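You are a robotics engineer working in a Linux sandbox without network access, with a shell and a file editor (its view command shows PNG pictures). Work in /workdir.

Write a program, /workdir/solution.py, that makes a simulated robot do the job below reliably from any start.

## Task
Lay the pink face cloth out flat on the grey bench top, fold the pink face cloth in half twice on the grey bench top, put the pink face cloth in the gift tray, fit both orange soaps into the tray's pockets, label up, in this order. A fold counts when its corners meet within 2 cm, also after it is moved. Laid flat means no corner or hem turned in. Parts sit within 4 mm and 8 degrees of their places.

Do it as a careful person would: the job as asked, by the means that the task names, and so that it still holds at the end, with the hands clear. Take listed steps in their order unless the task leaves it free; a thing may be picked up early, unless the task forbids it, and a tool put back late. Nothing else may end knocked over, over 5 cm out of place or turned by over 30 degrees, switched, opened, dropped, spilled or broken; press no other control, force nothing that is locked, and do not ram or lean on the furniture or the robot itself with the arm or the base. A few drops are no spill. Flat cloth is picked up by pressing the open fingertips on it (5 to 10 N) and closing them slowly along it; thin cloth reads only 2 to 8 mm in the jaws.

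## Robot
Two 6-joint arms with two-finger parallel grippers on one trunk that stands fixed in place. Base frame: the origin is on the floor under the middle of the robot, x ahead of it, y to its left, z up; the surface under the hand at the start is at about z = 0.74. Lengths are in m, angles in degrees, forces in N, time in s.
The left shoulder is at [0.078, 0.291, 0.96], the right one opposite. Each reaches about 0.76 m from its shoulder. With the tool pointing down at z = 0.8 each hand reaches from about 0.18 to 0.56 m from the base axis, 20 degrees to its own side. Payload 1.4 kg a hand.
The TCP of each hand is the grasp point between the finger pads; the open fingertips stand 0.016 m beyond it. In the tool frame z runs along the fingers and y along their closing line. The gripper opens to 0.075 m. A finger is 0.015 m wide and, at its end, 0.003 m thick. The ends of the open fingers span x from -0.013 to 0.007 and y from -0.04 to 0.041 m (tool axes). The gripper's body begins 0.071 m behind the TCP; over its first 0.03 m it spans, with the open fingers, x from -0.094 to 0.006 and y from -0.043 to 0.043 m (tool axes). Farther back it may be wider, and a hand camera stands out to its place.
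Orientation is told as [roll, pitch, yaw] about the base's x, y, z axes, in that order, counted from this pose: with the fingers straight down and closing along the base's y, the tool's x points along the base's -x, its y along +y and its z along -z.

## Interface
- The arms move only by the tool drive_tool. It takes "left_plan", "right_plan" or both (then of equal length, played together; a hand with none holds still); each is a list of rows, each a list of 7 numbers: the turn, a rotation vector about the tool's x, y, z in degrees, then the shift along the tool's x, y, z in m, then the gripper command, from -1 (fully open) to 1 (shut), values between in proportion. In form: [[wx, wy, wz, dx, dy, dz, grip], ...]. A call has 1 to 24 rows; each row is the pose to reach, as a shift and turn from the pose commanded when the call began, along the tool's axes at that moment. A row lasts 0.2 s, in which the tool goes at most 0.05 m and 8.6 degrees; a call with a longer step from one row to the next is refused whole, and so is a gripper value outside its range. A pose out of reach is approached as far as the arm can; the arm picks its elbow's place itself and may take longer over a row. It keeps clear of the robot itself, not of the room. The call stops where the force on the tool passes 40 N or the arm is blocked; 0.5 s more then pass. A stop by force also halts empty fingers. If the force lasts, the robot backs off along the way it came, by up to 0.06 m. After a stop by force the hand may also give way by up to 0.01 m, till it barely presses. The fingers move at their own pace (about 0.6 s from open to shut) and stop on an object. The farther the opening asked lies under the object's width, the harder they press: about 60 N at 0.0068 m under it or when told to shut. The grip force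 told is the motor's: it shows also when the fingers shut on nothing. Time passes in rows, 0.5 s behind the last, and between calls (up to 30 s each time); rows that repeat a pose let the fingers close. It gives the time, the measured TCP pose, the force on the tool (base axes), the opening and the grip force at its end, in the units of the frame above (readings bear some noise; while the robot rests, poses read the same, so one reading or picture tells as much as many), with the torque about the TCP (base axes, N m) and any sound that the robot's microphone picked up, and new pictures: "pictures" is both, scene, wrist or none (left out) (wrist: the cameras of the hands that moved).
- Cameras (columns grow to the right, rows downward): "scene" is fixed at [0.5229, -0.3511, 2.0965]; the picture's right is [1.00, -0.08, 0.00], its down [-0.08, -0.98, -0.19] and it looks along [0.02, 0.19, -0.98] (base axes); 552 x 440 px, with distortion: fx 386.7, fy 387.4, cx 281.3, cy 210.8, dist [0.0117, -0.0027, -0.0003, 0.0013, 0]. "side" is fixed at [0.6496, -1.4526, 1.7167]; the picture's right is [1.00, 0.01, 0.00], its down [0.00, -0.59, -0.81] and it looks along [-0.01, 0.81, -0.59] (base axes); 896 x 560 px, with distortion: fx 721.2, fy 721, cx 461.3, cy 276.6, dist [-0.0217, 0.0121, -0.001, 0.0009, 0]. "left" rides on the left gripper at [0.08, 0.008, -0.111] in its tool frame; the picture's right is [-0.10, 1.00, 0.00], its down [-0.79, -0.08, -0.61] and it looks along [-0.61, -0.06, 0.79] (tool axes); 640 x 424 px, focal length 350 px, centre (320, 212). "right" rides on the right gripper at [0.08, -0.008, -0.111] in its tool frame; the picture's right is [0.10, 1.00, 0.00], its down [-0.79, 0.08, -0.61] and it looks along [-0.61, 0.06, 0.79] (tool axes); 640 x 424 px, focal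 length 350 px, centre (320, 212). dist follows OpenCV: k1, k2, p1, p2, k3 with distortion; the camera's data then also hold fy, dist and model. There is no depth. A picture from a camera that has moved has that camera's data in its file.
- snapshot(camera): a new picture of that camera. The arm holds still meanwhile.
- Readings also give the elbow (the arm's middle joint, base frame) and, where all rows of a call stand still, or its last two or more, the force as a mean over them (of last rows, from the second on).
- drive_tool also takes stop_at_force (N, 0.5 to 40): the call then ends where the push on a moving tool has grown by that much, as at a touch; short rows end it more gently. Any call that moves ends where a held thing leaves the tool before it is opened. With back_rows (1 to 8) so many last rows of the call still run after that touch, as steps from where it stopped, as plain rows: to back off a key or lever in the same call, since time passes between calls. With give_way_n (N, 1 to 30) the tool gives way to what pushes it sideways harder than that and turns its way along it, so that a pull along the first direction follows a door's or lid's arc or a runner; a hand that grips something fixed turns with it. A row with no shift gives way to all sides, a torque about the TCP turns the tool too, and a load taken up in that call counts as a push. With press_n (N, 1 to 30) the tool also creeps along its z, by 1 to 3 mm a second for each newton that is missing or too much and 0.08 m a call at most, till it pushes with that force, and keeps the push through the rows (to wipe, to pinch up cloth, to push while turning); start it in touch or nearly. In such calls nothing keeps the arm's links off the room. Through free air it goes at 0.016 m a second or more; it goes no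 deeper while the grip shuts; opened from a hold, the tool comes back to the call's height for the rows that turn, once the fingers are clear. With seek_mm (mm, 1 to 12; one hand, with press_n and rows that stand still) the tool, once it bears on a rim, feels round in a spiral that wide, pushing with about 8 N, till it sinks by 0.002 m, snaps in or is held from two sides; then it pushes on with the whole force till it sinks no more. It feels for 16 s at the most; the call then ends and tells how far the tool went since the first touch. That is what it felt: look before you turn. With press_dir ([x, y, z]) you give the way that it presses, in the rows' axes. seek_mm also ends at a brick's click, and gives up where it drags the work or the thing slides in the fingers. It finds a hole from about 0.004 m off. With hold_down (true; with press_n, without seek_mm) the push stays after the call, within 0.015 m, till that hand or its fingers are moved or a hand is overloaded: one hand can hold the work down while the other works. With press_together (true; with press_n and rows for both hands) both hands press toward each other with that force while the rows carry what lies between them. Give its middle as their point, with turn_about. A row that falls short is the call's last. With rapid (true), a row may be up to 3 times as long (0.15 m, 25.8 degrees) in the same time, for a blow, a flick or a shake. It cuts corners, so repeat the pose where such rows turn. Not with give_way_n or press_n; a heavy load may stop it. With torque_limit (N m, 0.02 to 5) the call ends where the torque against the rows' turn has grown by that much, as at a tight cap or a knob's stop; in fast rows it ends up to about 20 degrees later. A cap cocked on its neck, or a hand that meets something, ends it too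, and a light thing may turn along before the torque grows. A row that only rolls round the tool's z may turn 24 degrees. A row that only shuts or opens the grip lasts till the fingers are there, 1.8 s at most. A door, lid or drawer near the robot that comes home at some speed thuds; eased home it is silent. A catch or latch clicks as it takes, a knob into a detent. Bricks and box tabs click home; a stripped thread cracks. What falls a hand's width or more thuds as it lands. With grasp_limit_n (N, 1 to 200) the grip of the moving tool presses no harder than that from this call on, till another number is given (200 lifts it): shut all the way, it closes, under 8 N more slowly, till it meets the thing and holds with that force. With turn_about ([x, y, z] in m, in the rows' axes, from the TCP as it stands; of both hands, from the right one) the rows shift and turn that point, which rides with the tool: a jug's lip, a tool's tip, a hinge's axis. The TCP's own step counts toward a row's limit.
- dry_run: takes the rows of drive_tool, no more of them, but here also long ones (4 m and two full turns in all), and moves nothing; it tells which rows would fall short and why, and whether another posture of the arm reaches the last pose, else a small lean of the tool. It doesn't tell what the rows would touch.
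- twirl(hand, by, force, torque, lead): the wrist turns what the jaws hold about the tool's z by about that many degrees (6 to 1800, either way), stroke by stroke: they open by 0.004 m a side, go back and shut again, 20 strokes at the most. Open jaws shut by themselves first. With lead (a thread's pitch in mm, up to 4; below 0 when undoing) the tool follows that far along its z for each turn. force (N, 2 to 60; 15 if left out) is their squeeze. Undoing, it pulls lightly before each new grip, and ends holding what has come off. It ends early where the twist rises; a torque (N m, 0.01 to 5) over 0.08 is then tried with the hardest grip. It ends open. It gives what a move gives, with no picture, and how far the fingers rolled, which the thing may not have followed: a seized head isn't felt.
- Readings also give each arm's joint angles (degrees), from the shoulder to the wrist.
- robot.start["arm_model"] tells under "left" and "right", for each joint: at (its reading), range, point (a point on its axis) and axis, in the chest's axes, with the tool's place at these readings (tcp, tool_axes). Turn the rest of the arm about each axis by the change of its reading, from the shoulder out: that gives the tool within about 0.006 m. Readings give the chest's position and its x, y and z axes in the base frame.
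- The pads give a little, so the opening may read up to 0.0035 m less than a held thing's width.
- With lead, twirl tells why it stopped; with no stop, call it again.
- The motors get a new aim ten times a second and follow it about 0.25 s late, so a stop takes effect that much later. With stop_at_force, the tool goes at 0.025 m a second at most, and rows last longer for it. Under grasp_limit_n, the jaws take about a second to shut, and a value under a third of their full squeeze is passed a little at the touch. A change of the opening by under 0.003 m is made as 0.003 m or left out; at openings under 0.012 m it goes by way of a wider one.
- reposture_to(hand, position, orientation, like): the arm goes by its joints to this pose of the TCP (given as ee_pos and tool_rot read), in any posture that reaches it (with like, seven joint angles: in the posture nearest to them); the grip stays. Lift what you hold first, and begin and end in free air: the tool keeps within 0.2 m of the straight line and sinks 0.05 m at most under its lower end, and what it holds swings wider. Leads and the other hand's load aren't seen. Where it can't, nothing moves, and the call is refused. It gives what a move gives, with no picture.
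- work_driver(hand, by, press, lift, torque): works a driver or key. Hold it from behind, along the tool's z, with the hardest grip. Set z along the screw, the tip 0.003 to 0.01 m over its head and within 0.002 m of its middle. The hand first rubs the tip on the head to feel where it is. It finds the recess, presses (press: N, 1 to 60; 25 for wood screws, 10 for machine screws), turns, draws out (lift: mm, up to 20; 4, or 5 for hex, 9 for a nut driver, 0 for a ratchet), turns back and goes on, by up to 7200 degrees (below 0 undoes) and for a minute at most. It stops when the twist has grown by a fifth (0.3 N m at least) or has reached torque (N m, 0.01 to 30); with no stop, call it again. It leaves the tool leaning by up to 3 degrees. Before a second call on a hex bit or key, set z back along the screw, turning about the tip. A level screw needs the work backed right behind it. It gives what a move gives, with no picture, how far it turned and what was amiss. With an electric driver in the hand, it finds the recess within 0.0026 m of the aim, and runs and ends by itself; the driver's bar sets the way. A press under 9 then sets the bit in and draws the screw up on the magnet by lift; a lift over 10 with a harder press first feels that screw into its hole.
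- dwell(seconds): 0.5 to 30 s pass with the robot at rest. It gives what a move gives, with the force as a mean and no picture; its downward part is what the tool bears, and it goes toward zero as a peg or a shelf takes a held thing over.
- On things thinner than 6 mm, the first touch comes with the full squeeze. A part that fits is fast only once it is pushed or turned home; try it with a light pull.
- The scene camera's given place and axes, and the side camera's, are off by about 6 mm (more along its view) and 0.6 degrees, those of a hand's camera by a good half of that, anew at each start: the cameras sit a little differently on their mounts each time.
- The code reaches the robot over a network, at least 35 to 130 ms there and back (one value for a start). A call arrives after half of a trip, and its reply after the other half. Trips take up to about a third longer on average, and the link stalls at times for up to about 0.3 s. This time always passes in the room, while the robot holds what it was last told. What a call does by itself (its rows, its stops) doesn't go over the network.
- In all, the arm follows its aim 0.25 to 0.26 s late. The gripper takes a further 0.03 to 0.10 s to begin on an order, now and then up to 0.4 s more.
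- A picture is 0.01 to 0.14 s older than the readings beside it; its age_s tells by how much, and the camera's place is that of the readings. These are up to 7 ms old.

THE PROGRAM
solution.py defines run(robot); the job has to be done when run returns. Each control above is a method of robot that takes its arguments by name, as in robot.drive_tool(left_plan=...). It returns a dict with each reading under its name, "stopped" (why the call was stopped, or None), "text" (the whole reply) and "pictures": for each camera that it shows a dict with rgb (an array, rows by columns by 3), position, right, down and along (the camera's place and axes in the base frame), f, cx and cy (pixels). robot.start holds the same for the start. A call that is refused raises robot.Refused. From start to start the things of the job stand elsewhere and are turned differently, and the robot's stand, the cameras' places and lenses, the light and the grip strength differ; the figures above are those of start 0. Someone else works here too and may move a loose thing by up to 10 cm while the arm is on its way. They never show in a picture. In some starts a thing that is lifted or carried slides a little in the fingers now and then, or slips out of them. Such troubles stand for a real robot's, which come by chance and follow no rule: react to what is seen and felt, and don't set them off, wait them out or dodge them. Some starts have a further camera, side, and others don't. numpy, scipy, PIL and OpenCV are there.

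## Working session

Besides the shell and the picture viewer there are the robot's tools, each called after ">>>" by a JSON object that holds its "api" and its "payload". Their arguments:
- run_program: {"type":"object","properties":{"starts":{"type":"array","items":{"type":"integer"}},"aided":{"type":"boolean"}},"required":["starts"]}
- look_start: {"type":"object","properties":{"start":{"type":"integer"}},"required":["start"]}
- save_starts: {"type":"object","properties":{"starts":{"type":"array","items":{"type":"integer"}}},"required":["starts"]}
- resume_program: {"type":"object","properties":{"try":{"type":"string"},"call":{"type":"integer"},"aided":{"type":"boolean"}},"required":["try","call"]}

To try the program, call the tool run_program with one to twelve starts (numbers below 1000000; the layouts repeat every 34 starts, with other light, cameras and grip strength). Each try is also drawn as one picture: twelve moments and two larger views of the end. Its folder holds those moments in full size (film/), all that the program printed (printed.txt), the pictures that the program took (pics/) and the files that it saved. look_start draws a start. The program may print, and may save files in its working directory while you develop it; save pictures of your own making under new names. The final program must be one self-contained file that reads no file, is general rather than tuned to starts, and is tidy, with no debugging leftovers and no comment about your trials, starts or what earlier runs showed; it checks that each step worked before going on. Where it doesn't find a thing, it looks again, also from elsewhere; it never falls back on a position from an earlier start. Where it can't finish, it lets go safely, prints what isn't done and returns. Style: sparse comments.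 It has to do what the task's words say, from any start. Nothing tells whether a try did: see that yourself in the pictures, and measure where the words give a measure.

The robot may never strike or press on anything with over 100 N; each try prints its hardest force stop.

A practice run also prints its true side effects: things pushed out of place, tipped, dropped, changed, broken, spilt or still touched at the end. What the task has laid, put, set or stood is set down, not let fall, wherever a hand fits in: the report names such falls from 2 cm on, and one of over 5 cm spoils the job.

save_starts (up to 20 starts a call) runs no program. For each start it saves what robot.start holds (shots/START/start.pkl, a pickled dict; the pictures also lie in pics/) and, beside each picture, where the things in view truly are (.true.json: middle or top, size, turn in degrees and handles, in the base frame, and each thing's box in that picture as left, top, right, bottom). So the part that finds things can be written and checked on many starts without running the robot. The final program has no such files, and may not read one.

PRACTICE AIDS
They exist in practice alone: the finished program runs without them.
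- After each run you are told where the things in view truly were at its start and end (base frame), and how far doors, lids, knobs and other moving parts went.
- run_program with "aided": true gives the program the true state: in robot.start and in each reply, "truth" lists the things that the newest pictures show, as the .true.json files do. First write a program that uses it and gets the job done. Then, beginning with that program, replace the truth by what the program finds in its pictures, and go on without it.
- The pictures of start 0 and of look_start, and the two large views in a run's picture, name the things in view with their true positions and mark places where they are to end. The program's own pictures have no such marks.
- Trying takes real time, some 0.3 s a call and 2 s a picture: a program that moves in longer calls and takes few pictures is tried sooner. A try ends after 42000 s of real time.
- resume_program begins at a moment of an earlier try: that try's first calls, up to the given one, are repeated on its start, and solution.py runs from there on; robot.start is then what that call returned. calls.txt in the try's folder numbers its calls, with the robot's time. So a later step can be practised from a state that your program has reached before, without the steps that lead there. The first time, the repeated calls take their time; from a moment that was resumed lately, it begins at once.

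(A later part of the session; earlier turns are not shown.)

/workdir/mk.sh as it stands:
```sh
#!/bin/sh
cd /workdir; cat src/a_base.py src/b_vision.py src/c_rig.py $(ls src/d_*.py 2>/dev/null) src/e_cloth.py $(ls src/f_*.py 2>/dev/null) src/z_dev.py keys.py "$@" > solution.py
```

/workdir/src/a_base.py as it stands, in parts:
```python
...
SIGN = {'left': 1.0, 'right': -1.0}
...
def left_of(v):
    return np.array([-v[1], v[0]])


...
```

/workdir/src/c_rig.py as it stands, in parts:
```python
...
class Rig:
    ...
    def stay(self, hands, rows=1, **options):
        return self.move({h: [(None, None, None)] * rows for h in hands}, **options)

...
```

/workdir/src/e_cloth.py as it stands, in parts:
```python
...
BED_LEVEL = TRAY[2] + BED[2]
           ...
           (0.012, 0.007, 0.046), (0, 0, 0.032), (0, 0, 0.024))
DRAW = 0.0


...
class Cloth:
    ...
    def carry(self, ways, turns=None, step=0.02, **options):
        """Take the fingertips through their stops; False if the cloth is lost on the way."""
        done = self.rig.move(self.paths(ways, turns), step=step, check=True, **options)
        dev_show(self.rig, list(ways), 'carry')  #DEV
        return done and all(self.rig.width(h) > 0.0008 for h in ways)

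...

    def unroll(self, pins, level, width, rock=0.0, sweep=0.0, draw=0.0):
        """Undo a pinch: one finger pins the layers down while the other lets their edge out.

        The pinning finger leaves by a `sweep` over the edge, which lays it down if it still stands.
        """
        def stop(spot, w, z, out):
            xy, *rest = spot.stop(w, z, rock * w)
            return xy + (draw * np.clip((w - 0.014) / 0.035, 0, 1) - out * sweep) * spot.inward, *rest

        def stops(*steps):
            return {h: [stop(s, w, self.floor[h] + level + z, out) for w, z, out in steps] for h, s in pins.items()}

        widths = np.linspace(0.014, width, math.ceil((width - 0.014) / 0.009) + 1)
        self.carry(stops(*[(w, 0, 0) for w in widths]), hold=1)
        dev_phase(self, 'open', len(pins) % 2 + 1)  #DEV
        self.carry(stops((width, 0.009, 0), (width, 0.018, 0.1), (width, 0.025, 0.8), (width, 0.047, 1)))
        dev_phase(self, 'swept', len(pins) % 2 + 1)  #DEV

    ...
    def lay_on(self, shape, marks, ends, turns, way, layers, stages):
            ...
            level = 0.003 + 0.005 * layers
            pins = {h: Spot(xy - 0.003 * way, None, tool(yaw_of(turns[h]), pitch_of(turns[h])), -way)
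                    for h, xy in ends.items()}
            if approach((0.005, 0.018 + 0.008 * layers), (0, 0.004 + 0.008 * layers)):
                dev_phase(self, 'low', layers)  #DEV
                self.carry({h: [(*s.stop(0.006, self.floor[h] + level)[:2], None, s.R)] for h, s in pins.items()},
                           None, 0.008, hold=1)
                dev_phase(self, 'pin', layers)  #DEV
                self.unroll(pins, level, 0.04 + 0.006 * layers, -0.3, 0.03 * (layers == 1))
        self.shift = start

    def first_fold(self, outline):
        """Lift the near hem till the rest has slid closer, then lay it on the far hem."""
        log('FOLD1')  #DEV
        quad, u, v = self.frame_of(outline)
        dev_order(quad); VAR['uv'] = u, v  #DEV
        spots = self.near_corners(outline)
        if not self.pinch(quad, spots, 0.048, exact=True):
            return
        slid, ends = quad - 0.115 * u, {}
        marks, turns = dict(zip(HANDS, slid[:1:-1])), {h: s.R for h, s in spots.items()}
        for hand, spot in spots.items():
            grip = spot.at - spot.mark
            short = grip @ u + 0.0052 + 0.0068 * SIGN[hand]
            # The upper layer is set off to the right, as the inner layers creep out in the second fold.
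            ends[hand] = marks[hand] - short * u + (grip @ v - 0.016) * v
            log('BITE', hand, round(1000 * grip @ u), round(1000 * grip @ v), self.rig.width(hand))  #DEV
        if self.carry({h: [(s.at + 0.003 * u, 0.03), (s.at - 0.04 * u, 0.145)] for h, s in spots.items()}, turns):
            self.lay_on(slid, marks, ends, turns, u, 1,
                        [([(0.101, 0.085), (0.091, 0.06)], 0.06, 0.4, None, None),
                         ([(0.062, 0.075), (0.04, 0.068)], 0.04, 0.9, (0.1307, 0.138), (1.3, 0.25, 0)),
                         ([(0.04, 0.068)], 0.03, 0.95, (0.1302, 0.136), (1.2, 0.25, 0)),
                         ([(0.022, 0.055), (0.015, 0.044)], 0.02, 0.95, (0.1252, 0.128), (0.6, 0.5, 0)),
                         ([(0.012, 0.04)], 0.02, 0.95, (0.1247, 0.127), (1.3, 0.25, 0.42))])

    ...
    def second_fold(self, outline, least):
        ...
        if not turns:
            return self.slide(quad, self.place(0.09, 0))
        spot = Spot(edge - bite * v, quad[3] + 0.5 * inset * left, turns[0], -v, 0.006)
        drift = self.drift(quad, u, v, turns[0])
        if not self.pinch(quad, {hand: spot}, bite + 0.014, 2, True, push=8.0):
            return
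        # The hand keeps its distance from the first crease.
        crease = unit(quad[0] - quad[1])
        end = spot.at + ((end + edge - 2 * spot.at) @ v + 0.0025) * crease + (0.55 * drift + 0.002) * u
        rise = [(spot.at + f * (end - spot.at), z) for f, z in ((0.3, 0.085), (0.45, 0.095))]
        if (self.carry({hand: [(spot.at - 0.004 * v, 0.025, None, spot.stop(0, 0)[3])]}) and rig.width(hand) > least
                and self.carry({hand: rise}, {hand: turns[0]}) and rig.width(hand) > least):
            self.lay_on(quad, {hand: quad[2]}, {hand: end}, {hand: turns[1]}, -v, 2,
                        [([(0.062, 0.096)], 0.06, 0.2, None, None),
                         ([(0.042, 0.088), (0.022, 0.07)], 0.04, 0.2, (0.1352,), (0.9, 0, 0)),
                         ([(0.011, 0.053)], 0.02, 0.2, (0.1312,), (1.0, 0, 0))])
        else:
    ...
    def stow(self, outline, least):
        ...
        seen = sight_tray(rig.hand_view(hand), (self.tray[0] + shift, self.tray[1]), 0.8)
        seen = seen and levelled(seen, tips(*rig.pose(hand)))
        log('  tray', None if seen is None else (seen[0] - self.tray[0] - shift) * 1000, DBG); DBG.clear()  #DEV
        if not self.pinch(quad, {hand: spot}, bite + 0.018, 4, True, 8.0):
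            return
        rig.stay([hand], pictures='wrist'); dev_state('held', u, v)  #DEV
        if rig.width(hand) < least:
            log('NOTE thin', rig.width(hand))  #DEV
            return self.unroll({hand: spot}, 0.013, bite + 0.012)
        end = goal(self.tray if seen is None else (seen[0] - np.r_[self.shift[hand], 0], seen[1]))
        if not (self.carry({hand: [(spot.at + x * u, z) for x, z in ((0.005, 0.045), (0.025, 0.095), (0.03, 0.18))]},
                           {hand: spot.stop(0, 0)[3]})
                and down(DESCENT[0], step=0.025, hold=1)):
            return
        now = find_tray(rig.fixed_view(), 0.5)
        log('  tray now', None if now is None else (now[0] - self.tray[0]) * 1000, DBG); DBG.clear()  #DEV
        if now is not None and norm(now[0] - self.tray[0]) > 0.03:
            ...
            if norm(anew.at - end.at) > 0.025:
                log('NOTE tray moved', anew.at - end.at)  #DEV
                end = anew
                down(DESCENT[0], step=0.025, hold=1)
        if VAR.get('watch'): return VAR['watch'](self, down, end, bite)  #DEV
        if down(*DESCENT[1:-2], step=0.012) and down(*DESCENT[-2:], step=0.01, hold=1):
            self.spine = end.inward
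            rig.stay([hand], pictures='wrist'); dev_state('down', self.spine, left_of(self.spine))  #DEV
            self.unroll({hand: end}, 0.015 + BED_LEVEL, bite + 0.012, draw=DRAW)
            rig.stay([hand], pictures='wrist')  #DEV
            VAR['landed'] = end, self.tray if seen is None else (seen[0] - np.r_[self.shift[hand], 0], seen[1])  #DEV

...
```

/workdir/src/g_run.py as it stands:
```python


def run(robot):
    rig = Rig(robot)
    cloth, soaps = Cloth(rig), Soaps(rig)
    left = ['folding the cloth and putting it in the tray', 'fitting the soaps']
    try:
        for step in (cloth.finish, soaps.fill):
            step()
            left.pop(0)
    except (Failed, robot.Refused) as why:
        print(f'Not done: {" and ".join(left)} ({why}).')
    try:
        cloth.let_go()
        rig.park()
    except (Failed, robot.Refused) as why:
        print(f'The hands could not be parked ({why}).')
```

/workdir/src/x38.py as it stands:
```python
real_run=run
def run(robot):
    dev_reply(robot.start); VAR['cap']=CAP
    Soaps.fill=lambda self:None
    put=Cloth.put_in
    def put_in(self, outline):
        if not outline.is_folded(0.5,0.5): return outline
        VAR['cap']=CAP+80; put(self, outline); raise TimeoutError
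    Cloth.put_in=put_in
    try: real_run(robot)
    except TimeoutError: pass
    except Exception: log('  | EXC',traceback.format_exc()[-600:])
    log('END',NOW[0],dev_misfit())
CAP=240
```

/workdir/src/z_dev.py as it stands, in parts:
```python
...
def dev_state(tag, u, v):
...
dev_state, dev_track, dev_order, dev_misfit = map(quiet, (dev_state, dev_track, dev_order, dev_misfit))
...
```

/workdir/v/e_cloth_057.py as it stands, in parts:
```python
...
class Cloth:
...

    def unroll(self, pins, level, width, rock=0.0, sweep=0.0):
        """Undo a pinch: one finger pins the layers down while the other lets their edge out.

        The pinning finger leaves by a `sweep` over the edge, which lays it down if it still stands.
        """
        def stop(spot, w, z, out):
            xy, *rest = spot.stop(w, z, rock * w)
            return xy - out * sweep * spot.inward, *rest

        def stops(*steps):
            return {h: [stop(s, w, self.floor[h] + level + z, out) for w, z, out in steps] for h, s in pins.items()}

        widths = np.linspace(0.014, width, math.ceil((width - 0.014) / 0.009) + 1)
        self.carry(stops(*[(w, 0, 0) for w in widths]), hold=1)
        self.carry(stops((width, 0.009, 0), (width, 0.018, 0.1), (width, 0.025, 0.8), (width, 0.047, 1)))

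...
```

```bash
cd /workdir && sed -n 476,496p src/e_cloth.py; cat src/f_soap.py; cat strip.py; cat j3.py
```

```text
        The pinning finger leaves by a `sweep` over the edge, which lays it down if it still stands.
        """
        def stop(spot, w, z, out):
            xy, *rest = spot.stop(w, z, rock * w)
            return xy + (draw * np.clip((w - 0.014) / 0.035, 0, 1) - out * sweep) * spot.inward, *rest

        def stops(*steps):
            return {h: [stop(s, w, self.floor[h] + level + z, out) for w, z, out in steps] for h, s in pins.items()}

        widths = np.linspace(0.014, width, math.ceil((width - 0.014) / 0.009) + 1)
        self.carry(stops(*[(w, 0, 0) for w in widths]), hold=1)
        dev_phase(self, 'open', len(pins) % 2 + 1)  #DEV
        self.carry(stops((width, 0.009, 0), (width, 0.018, 0.1), (width, 0.025, 0.8), (width, 0.047, 1)))
        dev_phase(self, 'swept', len(pins) % 2 + 1)  #DEV

    def spans(self, hands, way, layers):
        """The length of the fold's lower part as each hand sees it, or None."""
        spans = []
        for hand in hands:
            out = left_of(way) * SIGN[hand]

# ---------------------------------------------------------------- the soaps

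def seat_of(tray, pocket, flip=0, lift=0.0):
    """The pose of a soap in a pocket, or `lift` above that."""
    return carried(tray, (POCKETS[pocket] + UP * (SOAP[2] - POCKET_DEPTH + lift), rz(math.radians(90 + flip))))


def hand_for(soap, held):
    """The hand's pose that puts a soap, `held` so in its frame, at a pose."""
    R = soap[1] @ held[1].T
    return soap[0] - R @ held[0], R


def misfit(soap, tray, pocket):
    """How a soap lies off its seat: the shift in the tray's axes, the yaw and the tilt."""
    p, R = within(seat_of(tray, pocket), soap)
    return p, wrap(bearing(R[:, 0]), 180), math.degrees(math.acos(min(R[2, 2], 1)))


class Soaps:
    def __init__(self, rig):
        self.rig = rig
        self.seated = set()

    def is_placed(self, soap, tray):
        return any(norm(misfit(soap, tray, k)[0][:2]) < 0.04 for k in self.seated)

    def survey(self):
        tray = self.rig.search(find_tray, 'the tray')
        soaps = self.rig.search(lambda view: [s for s in find_soaps(view) if not self.is_placed(s, tray)], 'a soap')
        log('SURVEY', NOW[0], tray[0], round(bearing(tray[1][:, 0])), [s[0] for s in soaps], DBG); DBG.clear()  #DEV
        return tray, soaps

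    def plan(self, soap, tray):
        """Hand, hold, pocket and flip with which the hand reaches both the soap and its seat."""
        def strain(hand, p, R):
            out = np.r_[unit(p[:2] - base_of(hand)[:2]), 0]
            if not reaches(hand, p, R):
                return math.inf
            return 5 * sum(not reaches(hand, p + k * out + z * UP, R)
                           for k, z in ((-0.01, -0.01), (-0.025, 0), (0.015, 0.02), (0.03, 0.04)))

        plans = []
        for hand, yaw, pitch in itertools.product(HANDS, (90, -90, 0, 180), range(-36, 41, 4)):
            R = tool(yaw, pitch)
            held = within((-TIP * R[:, 2] + 0.009 * abs(R[2, 0]) * UP, R), (np.zeros(3), np.eye(3)))
            cost = 0.6 * abs(pitch) + 6 * (yaw % 180 == 0) + strain(hand, *hand_for(soap, held))
            for pocket, flip in itertools.product({0, 1} - self.seated, (0, 180)) if cost < math.inf else ():
                plans.append((cost + strain(hand, *hand_for(seat_of(tray, pocket, flip), held)),
                              hand, held, pocket, flip))
        plans = [p for p in plans if p[0] < math.inf]
        return min(plans, key=lambda p: p[0])[1:] if plans else None

    def reach(self, hand, soap, held, lift=0.0):
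        p, R = hand_for(soap, held)
        end = tips(p, R)
        return leaning(hand, end[:2], end[2] - BENCH + lift, R)

    def bring(self, hand, pose, step=0.012, within=0.001):
        """Go to a pose with care and take a picture there."""
        done = self.rig.move({hand: [(*pose, None)]}, step=step, hold=1)
        self.rig.settle([hand], within, 3)
        self.rig.stay([hand], pictures='wrist')
        dev_show(self.rig, hand, 'bring')  #DEV
        return done

    def look_for(self, hand, soap, tray):
        """The soap nearest to where one is expected, as the hand's camera sees it, or None."""
        view, xy = self.rig.hand_view(hand), soap[0][:2]
        rough = sorted(find_soaps(view, xy - 0.17, xy + 0.17, soap[0][2]), key=lambda s: norm(s[0] - soap[0]))
        for guess in rough + [soap]:
            found = sight_soap(view, guess)
            log('  soap', guess[0], DBG, None if found is None else dev_pose(found)); DBG.clear()  #DEV
            if found is not None and not self.is_placed(found, tray):
                flip = 180 * (found[1][:, 0] @ soap[1][:, 0] < 0)
                return found[0], found[1] @ rz(math.radians(flip))
        return None

    def take(self, hand, soap, held, tray):
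        """Grip a soap and lift it; returns how it then lies in the hand and where it lay, or None."""
        rig = self.rig
        size = 2 * abs(held[1][1]) @ SOAP
        rig.travel({hand: self.reach(hand, soap, held, 0.11)}, size + 0.018,
                   then={hand: [(*self.reach(hand, soap, held, 0.075), None)]}, hold=1, pictures='wrist')
        for look in range(4):
            seen = self.look_for(hand, soap, tray)
            if seen is None:
                return None
            soap, moved = seen, norm(seen[0] - soap[0])
            if look and moved < 0.008:
                break
            self.bring(hand, self.reach(hand, soap, held, 0.06 if moved > 0.06 else 0.026), 0.02, 0.002)
        self.bring(hand, self.reach(hand, soap, held), 0.008, 0.002)
        log('  at soap', dev_pose(within(rig.pose(hand), sight_soap(rig.hand_view(hand), soap) or soap)), 'want', dev_pose(held), DBG); DBG.clear()  #DEV
        rig.grip([hand], 0.0, hold=3, grasp_limit_n=20)
        dev_show(rig, hand, 'grip')  #DEV
        if abs(rig.width(hand) - size) > 0.006:
            return None
        rig.move({hand: [(*self.reach(hand, soap, held, 0.056), None)]}, step=0.014, hold=1, pictures='wrist')
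        held = self.in_hand(hand, rig.hand_view(hand), held)
        return held and (held, soap)

    def in_hand(self, hand, view, held):
        """How the soap now lies in the hand; None if it is gone."""
        if self.rig.width(hand) < 0.03:
            return None
        pose = self.rig.pose(hand)
        seen = sight_soap(view, carried(pose, held), 0.005)
        log('  held', None if seen is None else dev_pose(within(pose, seen)), DBG); DBG.clear()  #DEV
        return held if seen is None else within(pose, seen)

    def take_stock(self, hand, held, tray, sunk):
        """How the soap lies in the hand and where the tray is, by the last picture; None if either is lost."""
        view = self.rig.hand_view(hand)
        seen = self.in_hand(hand, view, held)
        if seen is None:
            return None
        # Down in the tray, the soap's edges are easily mixed up with the wood's.
        held = held if sunk else seen
        view.hide(points_of(carried(self.rig.pose(hand), held), CUBE * (SOAP + 0.001)))
        tray = sight_tray(view, tray)
        log('  tray', None if tray is None else dev_pose(tray), DBG); DBG.clear()  #DEV
        return tray and (held, tray)

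    def set_in(self, hand, held, tray, pocket, flip):
        """Steer the held soap over the pocket by sight and circle it in; returns the tray's pose, or None."""
        rig = self.rig

        def at(xy, height):
            p, R = seat_of(tray, pocket, flip, POCKET_DEPTH + height)
            return self.reach(hand, (p + np.r_[xy, 0], R), held)

        if not rig.travel({hand: at((0, 0), 0.037)}, hold=1, pictures='wrist'):
            return None
        looks, pushes, pushed = 0, 0, False
        while pushes < 6 and looks < 8:
            stock = self.take_stock(hand, held, tray, pushed)
            if stock is None:
                return None
            held, tray = stock
            soap = carried(rig.pose(hand), held)
            off, yaw, tilt = misfit(soap, tray, pocket)
            log(f'  MISFIT {off * 1000} {yaw:.1f} {tilt:.1f} | {dev_misfit()}')  #DEV
            bias = 0.002 * bool(pushes) * heading(120 * pushes)
            looks += 1
            if pushed and off[2] < POCKET_DEPTH - 0.0028 and abs(off[:2]).max() < 0.0035:
                rig.grip([hand], rig.width(hand) + 0.009, hold=2)
                rig.move({hand: [(*self.reach(hand, soap, held, 0.035), None)]}, step=0.01, hold=1, pictures='wrist')
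                return tray
            if pushed:
                rig.move({hand: [(*at(bias, 0.012), None)]}, step=0.01)
                looks, pushes, pushed = 0, pushes + 1, False
            elif (off[2] < POCKET_DEPTH + 0.01 and abs(yaw) < 2 + 0.5 * looks
                  and norm(soap[0][:2] - seat_of(tray, pocket)[0][:2] - bias) < 0.001 + 0.0004 * looks):
                radii = np.array([0, 2, 3, 4, 4, 5, 5, 6, 6, 7, 7, 7, 6, 5, 4, 2, 0]) / 1000
                rig.move({hand: [(*at(bias + r * heading(51 * k), -0.003 - 0.0005 * k), None)
                                 for k, r in enumerate(radii)]}, step=0.007, hold=1, pictures='wrist')
                dev_show(rig, hand, 'lower')  #DEV
                looks, pushed = 0, True
                continue
            self.bring(hand, at(bias, 0.02 if norm(off[:2]) > 0.015 else 0.006))
        return None

    def put_back(self, hand, held, soap):
        rig = self.rig
        rig.rise([hand], 0.09)
        rig.travel({hand: self.reach(hand, soap, held, 0.05)})
        rig.move({hand: [(*self.reach(hand, soap, held, -0.002), None)]}, step=0.01, hold=1)
        rig.grip([hand], rig.width(hand) + 0.015, hold=2)

    def is_seated(self, hand, tray, pocket):
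        view = self.rig.hand_view(hand)
        soap, tray = sight_soap(view, seat_of(tray, pocket), 0.004, True), sight_tray(view, tray)
        if soap is None or tray is None:
            log('  SEATED?', DBG); DBG.clear()  #DEV
            return False
        off, yaw, tilt = misfit(soap, tray, pocket)
        log(f'  SEATED {off * 1000} {yaw:.1f} {tilt:.1f} | {dev_misfit()}', DBG); DBG.clear()  #DEV
        return abs(off[:2]).max() < 0.004 and off[2] < 0.0025 and abs(yaw) < 6 and tilt < 10

    def move_one(self, soap, tray, hand, held, pocket, flip):
        log('PLAN', hand, dev_pose(held), pocket, flip)  #DEV
        taken = self.take(hand, soap, held, tray)
        if taken:
            tray = self.set_in(hand, taken[0], tray, pocket, flip)
            if tray and self.is_seated(hand, tray, pocket):
                self.seated.add(pocket)
            elif self.rig.width(hand) > 0.03 and self.rig.squeeze(hand) > 3:
                self.put_back(hand, *taken)

    def fill(self):
        for _ in range(8):
            tray, soaps = self.survey()
            for soap in soaps:
                plan = self.plan(soap, tray)
                if plan:
                    self.move_one(soap, tray, *plan)
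                    break
            if len(self.seated) == 2:
                return
        raise Failed(f'{2 - len(self.seated)} of the soaps not seated')
import re
s=''.join(open(f'src/{n}.py').read() for n in ('a_base','b_vision','c_rig','d_things','e_cloth','f_soap','g_run'))
s='\n'.join(l for l in s.split('\n') if '#DEV' not in l)
s=re.sub(r'\n+(# -{20})',r'\n\n\n\1',s); s=re.sub(r'\n{4,}','\n\n\n',s).rstrip()+'\n'
assert not re.search(r'\b(VAR|DBG|log\(|dev_|NOW|TRUTH)',s.replace('np.log(','')),re.findall(r'.*\b(?:VAR|DBG|log\(|dev_|NOW|TRUTH).*',s)
open('solution.py','w').write(s); compile(s,'solution.py','exec'); print(len(s.split('\n')),'lines')
import numpy as np,sys
from q import rows
from scipy.optimize import minimize
np.set_printoptions(suppress=True,precision=1,linewidth=150)
F=[]
for r in ['056','057','058','062','063','068','074','075']+sys.argv[1:]:
    R=[c for c in rows([r]) if 'fold2' in c and c['fold2m']<33]
    f=np.array([c['fold2'] for c in R]); F.append(f-f.mean(0))
    print(r,f.mean(0),np.mean([c['f1'] for c in R],0))
F=np.vstack(F)
S=[c for c in rows(sys.argv[1:]) if 'stow' in c and abs(c['stow']-c['fold2']).max()<22]
D=np.array([c['stow']-c['fold2'] for c in S]); print('F',F.std(0),'D',D.mean(0),D.std(0))
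rng=np.random.default_rng(0); N=40000
e2=rng.multivariate_normal(np.zeros(6),np.cov(F.T),N); e3=rng.multivariate_normal(D.mean(0),np.cov(D.T),N)
def mx(P):
    P=np.concatenate([np.zeros((len(P),1,2)),P.reshape(-1,3,2)],1)
    return np.max([np.linalg.norm(P[:,i]-P[:,j],axis=1) for i in range(4) for j in range(i)],0)
def mean(x): return np.array([-11+x[0],x[1],x[2]-11-x[0],x[3],x[2],x[4]])
def p(x):
    m=mean(x); g=np.maximum(mx(m+e2),mx(m+e2+e3)); return np.mean(1/(1+np.exp((g-20)/0.5)))
r=minimize(lambda x:-p(x),np.zeros(5)+1,method='Powell',options=dict(xtol=0.05,ftol=1e-3)); print('best f2 mean',mean(r.x),-r.fun)
m=mean(r.x); g=np.maximum(mx(m+e2),mx(m+e2+e3)); print([(t,np.mean(g<t).round(2)) for t in (18,20,22,25)])
```

```bash
cd /workdir && python3 - <<'E'
s=open('src/e_cloth.py').read()
def rep(a,b):
    global s
    assert s.count(a)==1,(a,s.count(a)); s=s.replace(a,b)
rep("DRAW = 0.0\n","")
rep("def unroll(self, pins, level, width, rock=0.0, sweep=0.0, draw=0.0):","def unroll(self, pins, level, width, rock=0.0, sweep=0.0):")
rep("return xy + (draw * np.clip((w - 0.014) / 0.035, 0, 1) - out * sweep) * spot.inward, *rest","return xy - out * sweep * spot.inward, *rest")
rep("bite + 0.012, draw=DRAW)","bite + 0.012)")
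rep("0.0052 + 0.0068 * SIGN[hand]","0.0042 + 0.0051 * SIGN[hand]")
rep("(grip @ v - 0.016)","(grip @ v - 0.0175)")
rep("(0.1307, 0.138)","(0.1294, 0.1383)");rep("(0.1302, 0.136)","(0.1289, 0.1363)");rep("(0.1252, 0.128)","(0.1239, 0.1283)");rep("(0.1247, 0.127)","(0.1234, 0.1273)")
rep("(0.55 * drift + 0.002)","(0.55 * drift + 0.0014)")
rep("""    def spans(self, hands, way, layers):""","""    def pat(self, hand, at, inward, R, level):
        \"\"\"Pat the top layer from a point outward, which lays down a ridge that a pinch has left.\"\"\"
        self.rig.stay([hand], pictures='wrist'); dev_state('prepat' + hand[0], inward, left_of(inward))  #DEV
        stops = [(at - x * inward, self.floor[hand] + level + z, 0.008)
                 for x in (0, 0.014, 0.028, 0.042) for z in (0.036, 0.013, 0.013, 0.036)]
        self.carry({hand: [(at, stops[0][1] + 0.025, 0.008), *stops, (*stops[-1][:2], 0.03)]}, {hand: R}, 0.009)
        self.rig.stay([hand], pictures='wrist'); dev_state('patted' + hand[0], inward, left_of(inward))  #DEV

    def spans(self, hands, way, layers):""")
rep("""0.03 * (layers == 1))
""","""0.03 * (layers == 1))
                for hand, pin in pins.items() if layers > 1 else ():
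                    self.pat(hand, pin.at - 0.022 * way + 0.03 * side, -way, pin.R, 0.0)
""")
rep("""            rig.stay([hand], pictures='wrist')  #DEV
            VAR['landed']""","""            self.pat(hand, end.at + 0.018 * end.inward, end.inward, end.R, BED_LEVEL)
            VAR['landed']""")
open('src/e_cloth.py','w').write(s)
E
./mk.sh src/g_run.py src/x38.py && W=0.0104 SEQ="[0,1,2,3,4,4,6]" timeout 500 python3 fake.py 4 | tail -3; grep EXC -A12 log.txt | head -20; grep -n "FOLD\|STOW\|END" log.txt; grep -n "def left_of" -A3 src/a_base.py
```

```text
4 272.7999999999999
40:FOLD1
135:FOLD2
182:STOW
224:END 272.7999999999999  tray [0.444, -0.238] -79.0
43:def left_of(v):
44-    return np.array([-v[1], v[0]])
45-
46-
```

>>> {"api": "run_program", "payload": {"starts": [851,852,854,856,858,860,861,863,864,866,870,873], "aided": true}}

```text
start 851: the program ran to its end; ended at 265 s after 191 calls; force stops 0; side effects: none; picture: runs/079_start851/film.png
truly, at the start (base frame, m): pink face cloth middle [0.524, 0.221, 0.757], its own corners [[0.512, 0.242, 0.743], [0.402, 0.179, 0.75], [0.48, 0.116, 0.748], [0.617, 0.178, 0.743]], 40% lying open; grey bench top top [0.545, -0.18, 0.74], turned -90.0 degrees; gift tray top [0.403, -0.285, 0.745], turned -84.0 degrees; wooden gift tray middle [0.406, -0.315, 0.756], turned -84.0 degrees; lemongrass guest soap middle [0.24, -0.281, 0.754], turned -90.0 degrees; lemongrass guest soap middle [0.24, -0.359, 0.754], turned -90.0 degrees; white soap tray middle [0.24, -0.32, 0.744], turned -90.0 degrees
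truly, at the end (base frame, m): pink face cloth middle [0.419, -0.286, 0.759], its own corners [[0.49, -0.33, 0.766], [0.485, -0.347, 0.76], [0.493, -0.346, 0.75], [0.487, -0.336, 0.748]], 26% lying open; grey bench top top [0.545, -0.18, 0.74], turned -90.0 degrees; gift tray top [0.403, -0.285, 0.745], turned -84.0 degrees; wooden gift tray middle [0.406, -0.315, 0.756], turned -84.0 degrees; lemongrass guest soap middle [0.24, -0.281, 0.754], turned -90.0 degrees; lemongrass guest soap middle [0.24, -0.359, 0.754], turned -90.0 degrees; white soap tray middle [0.24, -0.32, 0.744], turned -90.0 degrees

start 852: the program ran to its end; ended at 246 s after 187 calls; force stops 0; side effects: none; picture: runs/079_start852/film.png
truly, at the start (base frame, m): pink face cloth middle [0.692, 0.328, 0.758], its own corners [[0.685, 0.354, 0.743], [0.561, 0.329, 0.745], [0.607, 0.318, 0.764], [0.762, 0.249, 0.743]], 36% lying open; grey bench top top [0.595, -0.13, 0.74], turned -90.0 degrees; gift tray top [0.57, -0.204, 0.745], turned 169.0 degrees; wooden gift tray middle [0.54, -0.198, 0.756], turned 169.0 degrees; lemongrass guest soap middle [0.282, -0.236, 0.754], turned -97.0 degrees; lemongrass guest soap middle [0.273, -0.313, 0.754], turned -97.0 degrees; white soap tray middle [0.277, -0.274, 0.744], turned -97.0 degrees
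truly, at the end (base frame, m): pink face cloth middle [0.581, -0.207, 0.761], its own corners [[0.627, -0.284, 0.768], [0.615, -0.291, 0.748], [0.625, -0.28, 0.753], [0.617, -0.267, 0.748]], 26% lying open; grey bench top top [0.595, -0.13, 0.74], turned -90.0 degrees; gift tray top [0.57, -0.204, 0.745], turned 169.0 degrees; wooden gift tray middle [0.54, -0.198, 0.756], turned 169.0 degrees; lemongrass guest soap middle [0.282, -0.236, 0.754], turned -97.0 degrees; lemongrass guest soap middle [0.273, -0.313, 0.754], turned -97.0 degrees; white soap tray middle [0.277, -0.274, 0.744], turned -97.0 degrees

start 854: the program ran to its end; ended at 250 s after 185 calls; force stops 0; side effects: none; picture: runs/079_start854/film.png
truly, at the start (base frame, m): pink face cloth middle [0.625, 0.208, 0.755], its own corners [[0.624, 0.241, 0.742], [0.502, 0.246, 0.746], [0.527, 0.112, 0.743], [0.686, 0.118, 0.743]], 48% lying open; grey bench top top [0.545, -0.18, 0.74], turned -90.0 degrees; gift tray top [0.438, -0.208, 0.745], turned -79.0 degrees; wooden gift tray middle [0.444, -0.238, 0.756], turned -79.0 degrees; lemongrass guest soap middle [0.237, -0.267, 0.754], turned -87.0 degrees; lemongrass guest soap middle [0.24, -0.345, 0.754], turned -87.0 degrees; white soap tray middle [0.239, -0.306, 0.744], turned -87.0 degrees
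truly, at the end (base frame, m): pink face cloth middle [0.443, -0.207, 0.759], its own corners [[0.518, -0.242, 0.765], [0.524, -0.254, 0.754], [0.527, -0.247, 0.75], [0.518, -0.241, 0.748]], 26% lying open; grey bench top top [0.545, -0.18, 0.74], turned -90.0 degrees; gift tray top [0.438, -0.208, 0.745], turned -79.0 degrees; wooden gift tray middle [0.444, -0.238, 0.756], turned -79.0 degrees; lemongrass guest soap middle [0.237, -0.267, 0.754], turned -87.0 degrees; lemongrass guest soap middle [0.24, -0.345, 0.754], turned -87.0 degrees; white soap tray middle [0.239, -0.306, 0.744], turned -87.0 degrees

start 856: the program ran to its end; ended at 266 s after 200 calls; force stops 0; side effects: none; picture: runs/079_start856/film.png
truly, at the start (base frame, m): pink face cloth middle [0.563, 0.284, 0.758], its own corners [[0.553, 0.309, 0.742], [0.437, 0.252, 0.745], [0.486, 0.219, 0.762], [0.647, 0.232, 0.743]], 38% lying open; grey bench top top [0.545, -0.18, 0.74], turned -90.0 degrees; gift tray top [0.489, -0.25, 0.745], turned -167.0 degrees; wooden gift tray middle [0.459, -0.257, 0.756], turned -167.0 degrees; lemongrass guest soap middle [0.235, -0.226, 0.754], turned -102.0 degrees; lemongrass guest soap middle [0.219, -0.302, 0.754], turned -102.0 degrees; white soap tray middle [0.227, -0.264, 0.744], turned -102.0 degrees
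truly, at the end (base frame, m): pink face cloth middle [0.503, -0.246, 0.759], its own corners [[0.577, -0.29, 0.769], [0.573, -0.305, 0.756], [0.573, -0.302, 0.748], [0.574, -0.289, 0.748]], 26% lying open; grey bench top top [0.545, -0.18, 0.74], turned -90.0 degrees; gift tray top [0.489, -0.25, 0.745], turned -167.0 degrees; wooden gift tray middle [0.459, -0.257, 0.756], turned -167.0 degrees; lemongrass guest soap middle [0.235, -0.226, 0.754], turned -102.0 degrees; lemongrass guest soap middle [0.219, -0.302, 0.754], turned -102.0 degrees; white soap tray middle [0.227, -0.264, 0.744], turned -102.0 degrees

start 858: the program ran to its end; ended at 232 s after 181 calls; force stops 0; side effects: none; picture: runs/079_start858/film.png
truly, at the start (base frame, m): pink face cloth middle [0.598, 0.228, 0.756], its own corners [[0.598, 0.267, 0.743], [0.469, 0.212, 0.75], [0.531, 0.127, 0.745], [0.693, 0.175, 0.744]], 43% lying open; grey bench top top [0.545, -0.18, 0.74], turned -90.0 degrees; gift tray top [0.481, -0.342, 0.745], turned 159.0 degrees; wooden gift tray middle [0.452, -0.33, 0.756], turned 159.0 degrees; lemongrass guest soap middle [0.235, -0.284, 0.754], turned -98.0 degrees; lemongrass guest soap middle [0.224, -0.362, 0.754], turned -98.0 degrees; white soap tray middle [0.23, -0.323, 0.744], turned -98.0 degrees
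truly, at the end (base frame, m): pink face cloth middle [0.496, -0.352, 0.761], its own corners [[0.531, -0.43, 0.769], [0.535, -0.433, 0.762], [0.523, -0.437, 0.748], [0.534, -0.428, 0.748]], 25% lying open; grey bench top top [0.545, -0.18, 0.74], turned -90.0 degrees; gift tray top [0.481, -0.342, 0.745], turned 159.0 degrees; wooden gift tray middle [0.452, -0.33, 0.756], turned 159.0 degrees; lemongrass guest soap middle [0.235, -0.284, 0.754], turned -98.0 degrees; lemongrass guest soap middle [0.224, -0.362, 0.754], turned -98.0 degrees; white soap tray middle [0.23, -0.323, 0.744], turned -98.0 degrees

start 860: the program ran to its end; ended at 273 s after 197 calls; force stops 0; side effects: none; picture: runs/079_start860/film.png
truly, at the start (base frame, m): pink face cloth middle [0.613, 0.448, 0.758], its own corners [[0.604, 0.472, 0.743], [0.485, 0.457, 0.745], [0.521, 0.416, 0.761], [0.678, 0.367, 0.743]], 39% lying open; grey bench top top [0.595, -0.03, 0.74], turned -90.0 degrees; gift tray top [0.557, -0.184, 0.745], turned -140.0 degrees; wooden gift tray middle [0.534, -0.204, 0.756], turned -140.0 degrees; lemongrass guest soap middle [0.284, -0.129, 0.754], turned -98.0 degrees; lemongrass guest soap middle [0.274, -0.206, 0.754], turned -98.0 degrees; white soap tray middle [0.279, -0.167, 0.744], turned -98.0 degrees
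truly, at the end (base frame, m): pink face cloth middle [0.576, -0.204, 0.759], its own corners [[0.57, -0.291, 0.767], [0.566, -0.295, 0.758], [0.569, -0.297, 0.749], [0.575, -0.285, 0.749]], 26% lying open; grey bench top top [0.595, -0.03, 0.74], turned -90.0 degrees; gift tray top [0.557, -0.184, 0.745], turned -140.0 degrees; wooden gift tray middle [0.534, -0.204, 0.756], turned -140.0 degrees; lemongrass guest soap middle [0.284, -0.129, 0.754], turned -98.0 degrees; lemongrass guest soap middle [0.274, -0.206, 0.754], turned -98.0 degrees; white soap tray middle [0.279, -0.167, 0.744], turned -98.0 degrees

start 861: the program ran to its end; ended at 256 s after 178 calls; force stops 0; side effects: none; picture: runs/079_start861/film.png
truly, at the start (base frame, m): pink face cloth middle [0.587, 0.236, 0.757], its own corners [[0.582, 0.262, 0.743], [0.458, 0.246, 0.749], [0.508, 0.158, 0.747], [0.655, 0.157, 0.743]], 40% lying open; grey bench top top [0.595, -0.18, 0.74], turned -90.0 degrees; gift tray top [0.488, -0.293, 0.745], turned -78.0 degrees; wooden gift tray middle [0.495, -0.323, 0.756], turned -78.0 degrees; lemongrass guest soap middle [0.3, -0.281, 0.754], turned -99.0 degrees; lemongrass guest soap middle [0.289, -0.358, 0.754], turned -99.0 degrees; white soap tray middle [0.295, -0.319, 0.744], turned -99.0 degrees
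truly, at the end (base frame, m): pink face cloth middle [0.495, -0.291, 0.759], its own corners [[0.571, -0.333, 0.766], [0.568, -0.349, 0.756], [0.562, -0.352, 0.749], [0.554, -0.344, 0.748]], 27% lying open; grey bench top top [0.595, -0.18, 0.74], turned -90.0 degrees; gift tray top [0.488, -0.293, 0.745], turned -78.0 degrees; wooden gift tray middle [0.495, -0.323, 0.756], turned -78.0 degrees; lemongrass guest soap middle [0.3, -0.281, 0.754], turned -99.0 degrees; lemongrass guest soap middle [0.289, -0.358, 0.754], turned -99.0 degrees; white soap tray middle [0.295, -0.319, 0.744], turned -99.0 degrees

start 863: the program ran to its end; ended at 235 s after 178 calls; force stops 1, the hardest at 40 N; side effects: none; picture: runs/079_start863/film.png
truly, at the start (base frame, m): pink face cloth middle [0.622, 0.338, 0.757], its own corners [[0.614, 0.366, 0.743], [0.495, 0.32, 0.747], [0.549, 0.249, 0.746], [0.71, 0.28, 0.743]], 41% lying open; grey bench top top [0.645, -0.13, 0.74], turned -90.0 degrees; gift tray top [0.522, -0.146, 0.745], turned -79.0 degrees; wooden gift tray middle [0.527, -0.176, 0.756], turned -79.0 degrees; lemongrass guest soap middle [0.336, -0.181, 0.754], turned -106.0 degrees; lemongrass guest soap middle [0.314, -0.256, 0.754], turned -106.0 degrees; white soap tray middle [0.325, -0.219, 0.744], turned -106.0 degrees
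truly, at the end (base frame, m): pink face cloth middle [0.53, -0.141, 0.76], its own corners [[0.591, -0.196, 0.769], [0.586, -0.21, 0.756], [0.596, -0.205, 0.748], [0.594, -0.192, 0.748]], 26% lying open; grey bench top top [0.645, -0.13, 0.74], turned -90.0 degrees; gift tray top [0.522, -0.146, 0.745], turned -79.0 degrees; wooden gift tray middle [0.527, -0.176, 0.756], turned -79.0 degrees; lemongrass guest soap middle [0.336, -0.181, 0.754], turned -106.0 degrees; lemongrass guest soap middle [0.314, -0.256, 0.754], turned -106.0 degrees; white soap tray middle [0.325, -0.219, 0.744], turned -106.0 degrees

start 864: the program ran to its end; ended at 241 s after 182 calls; force stops 0; side effects: none; picture: runs/079_start864/film.png
truly, at the start (base frame, m): pink face cloth middle [0.64, 0.214, 0.755], its own corners [[0.641, 0.245, 0.742], [0.519, 0.257, 0.746], [0.534, 0.127, 0.743], [0.698, 0.119, 0.743]], 48% lying open; grey bench top top [0.645, -0.23, 0.74], turned -90.0 degrees; gift tray top [0.6, -0.412, 0.745], turned 135.0 degrees; wooden gift tray middle [0.578, -0.39, 0.756], turned 135.0 degrees; lemongrass guest soap middle [0.33, -0.295, 0.754], turned -91.0 degrees; lemongrass guest soap middle [0.328, -0.373, 0.754], turned -91.0 degrees; white soap tray middle [0.329, -0.334, 0.744], turned -91.0 degrees
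truly, at the end (base frame, m): pink face cloth middle [0.614, -0.434, 0.76], its own corners [[0.612, -0.518, 0.768], [0.61, -0.526, 0.755], [0.608, -0.521, 0.748], [0.615, -0.509, 0.748]], 26% lying open; grey bench top top [0.645, -0.23, 0.74], turned -90.0 degrees; gift tray top [0.6, -0.412, 0.745], turned 135.0 degrees; wooden gift tray middle [0.578, -0.39, 0.756], turned 135.0 degrees; lemongrass guest soap middle [0.33, -0.295, 0.754], turned -91.0 degrees; lemongrass guest soap middle [0.328, -0.373, 0.754], turned -91.0 degrees; white soap tray middle [0.329, -0.334, 0.744], turned -91.0 degrees

start 866: the program ran to its end; ended at 231 s after 175 calls; force stops 0; side effects: none; picture: runs/079_start866/film.png
truly, at the start (base frame, m): pink face cloth middle [0.574, 0.228, 0.759], its own corners [[0.565, 0.249, 0.743], [0.452, 0.186, 0.745], [0.502, 0.161, 0.762], [0.665, 0.179, 0.744]], 36% lying open; grey bench top top [0.595, -0.23, 0.74], turned -90.0 degrees; gift tray top [0.531, -0.44, 0.745], turned -158.0 degrees; wooden gift tray middle [0.502, -0.452, 0.756], turned -158.0 degrees; lemongrass guest soap middle [0.29, -0.331, 0.754], turned -90.0 degrees; lemongrass guest soap middle [0.29, -0.409, 0.754], turned -90.0 degrees; white soap tray middle [0.29, -0.37, 0.744], turned -90.0 degrees
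truly, at the end (base frame, m): pink face cloth middle [0.538, -0.464, 0.76], its own corners [[0.504, -0.545, 0.767], [0.501, -0.545, 0.76], [0.499, -0.545, 0.748], [0.522, -0.541, 0.748]], 27% lying open; grey bench top top [0.595, -0.23, 0.74], turned -90.0 degrees; gift tray top [0.53, -0.441, 0.745], turned -158.0 degrees; wooden gift tray middle [0.501, -0.452, 0.756], turned -158.0 degrees; lemongrass guest soap middle [0.29, -0.331, 0.754], turned -90.0 degrees; lemongrass guest soap middle [0.29, -0.409, 0.754], turned -90.0 degrees; white soap tray middle [0.29, -0.37, 0.744], turned -90.0 degrees

start 870: the program ran to its end; ended at 248 s after 174 calls; force stops 0; side effects: none; picture: runs/079_start870/film.png
truly, at the start (base frame, m): pink face cloth middle [0.581, 0.247, 0.755], its own corners [[0.58, 0.279, 0.742], [0.459, 0.284, 0.748], [0.482, 0.154, 0.743], [0.641, 0.157, 0.743]], 47% lying open; grey bench top top [0.595, -0.18, 0.74], turned -90.0 degrees; gift tray top [0.473, -0.265, 0.745], turned -90.0 degrees; wooden gift tray middle [0.473, -0.296, 0.756], turned -90.0 degrees; lemongrass guest soap middle [0.282, -0.262, 0.754], turned -102.0 degrees; lemongrass guest soap middle [0.266, -0.338, 0.754], turned -102.0 degrees; white soap tray middle [0.274, -0.3, 0.744], turned -102.0 degrees
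truly, at the end (base frame, m): pink face cloth middle [0.478, -0.268, 0.76], its own corners [[0.544, -0.324, 0.768], [0.542, -0.331, 0.758], [0.536, -0.335, 0.748], [0.539, -0.324, 0.748]], 25% lying open; grey bench top top [0.595, -0.18, 0.74], turned -90.0 degrees; gift tray top [0.473, -0.265, 0.745], turned -90.0 degrees; wooden gift tray middle [0.473, -0.296, 0.756], turned -90.0 degrees; lemongrass guest soap middle [0.282, -0.262, 0.754], turned -102.0 degrees; lemongrass guest soap middle [0.266, -0.338, 0.754], turned -102.0 degrees; white soap tray middle [0.274, -0.3, 0.744], turned -102.0 degrees

start 873: the program ran to its end; ended at 252 s after 194 calls; force stops 0; side effects: none; picture: runs/079_start873/film.png
truly, at the start (base frame, m): pink face cloth middle [0.656, 0.208, 0.756], its own corners [[0.648, 0.233, 0.743], [0.528, 0.194, 0.746], [0.586, 0.108, 0.744], [0.743, 0.146, 0.743]], 42% lying open; grey bench top top [0.595, -0.23, 0.74], turned -90.0 degrees; gift tray top [0.546, -0.365, 0.745], turned -137.0 degrees; wooden gift tray middle [0.523, -0.386, 0.756], turned -137.0 degrees; lemongrass guest soap middle [0.285, -0.326, 0.754], turned -90.0 degrees; lemongrass guest soap middle [0.285, -0.404, 0.754], turned -90.0 degrees; white soap tray middle [0.285, -0.365, 0.744], turned -90.0 degrees
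truly, at the end (base frame, m): pink face cloth middle [0.563, -0.378, 0.761], its own corners [[0.563, -0.463, 0.764], [0.552, -0.465, 0.758], [0.548, -0.465, 0.748], [0.554, -0.454, 0.748]], 26% lying open; grey bench top top [0.595, -0.23, 0.74], turned -90.0 degrees; gift tray top [0.546, -0.365, 0.745], turned -137.0 degrees; wooden gift tray middle [0.523, -0.386, 0.756], turned -137.0 degrees; lemongrass guest soap middle [0.285, -0.326, 0.754], turned -90.0 degrees; lemongrass guest soap middle [0.285, -0.404, 0.754], turned -90.0 degrees; white soap tray middle [0.285, -0.365, 0.744], turned -90.0 degrees
```

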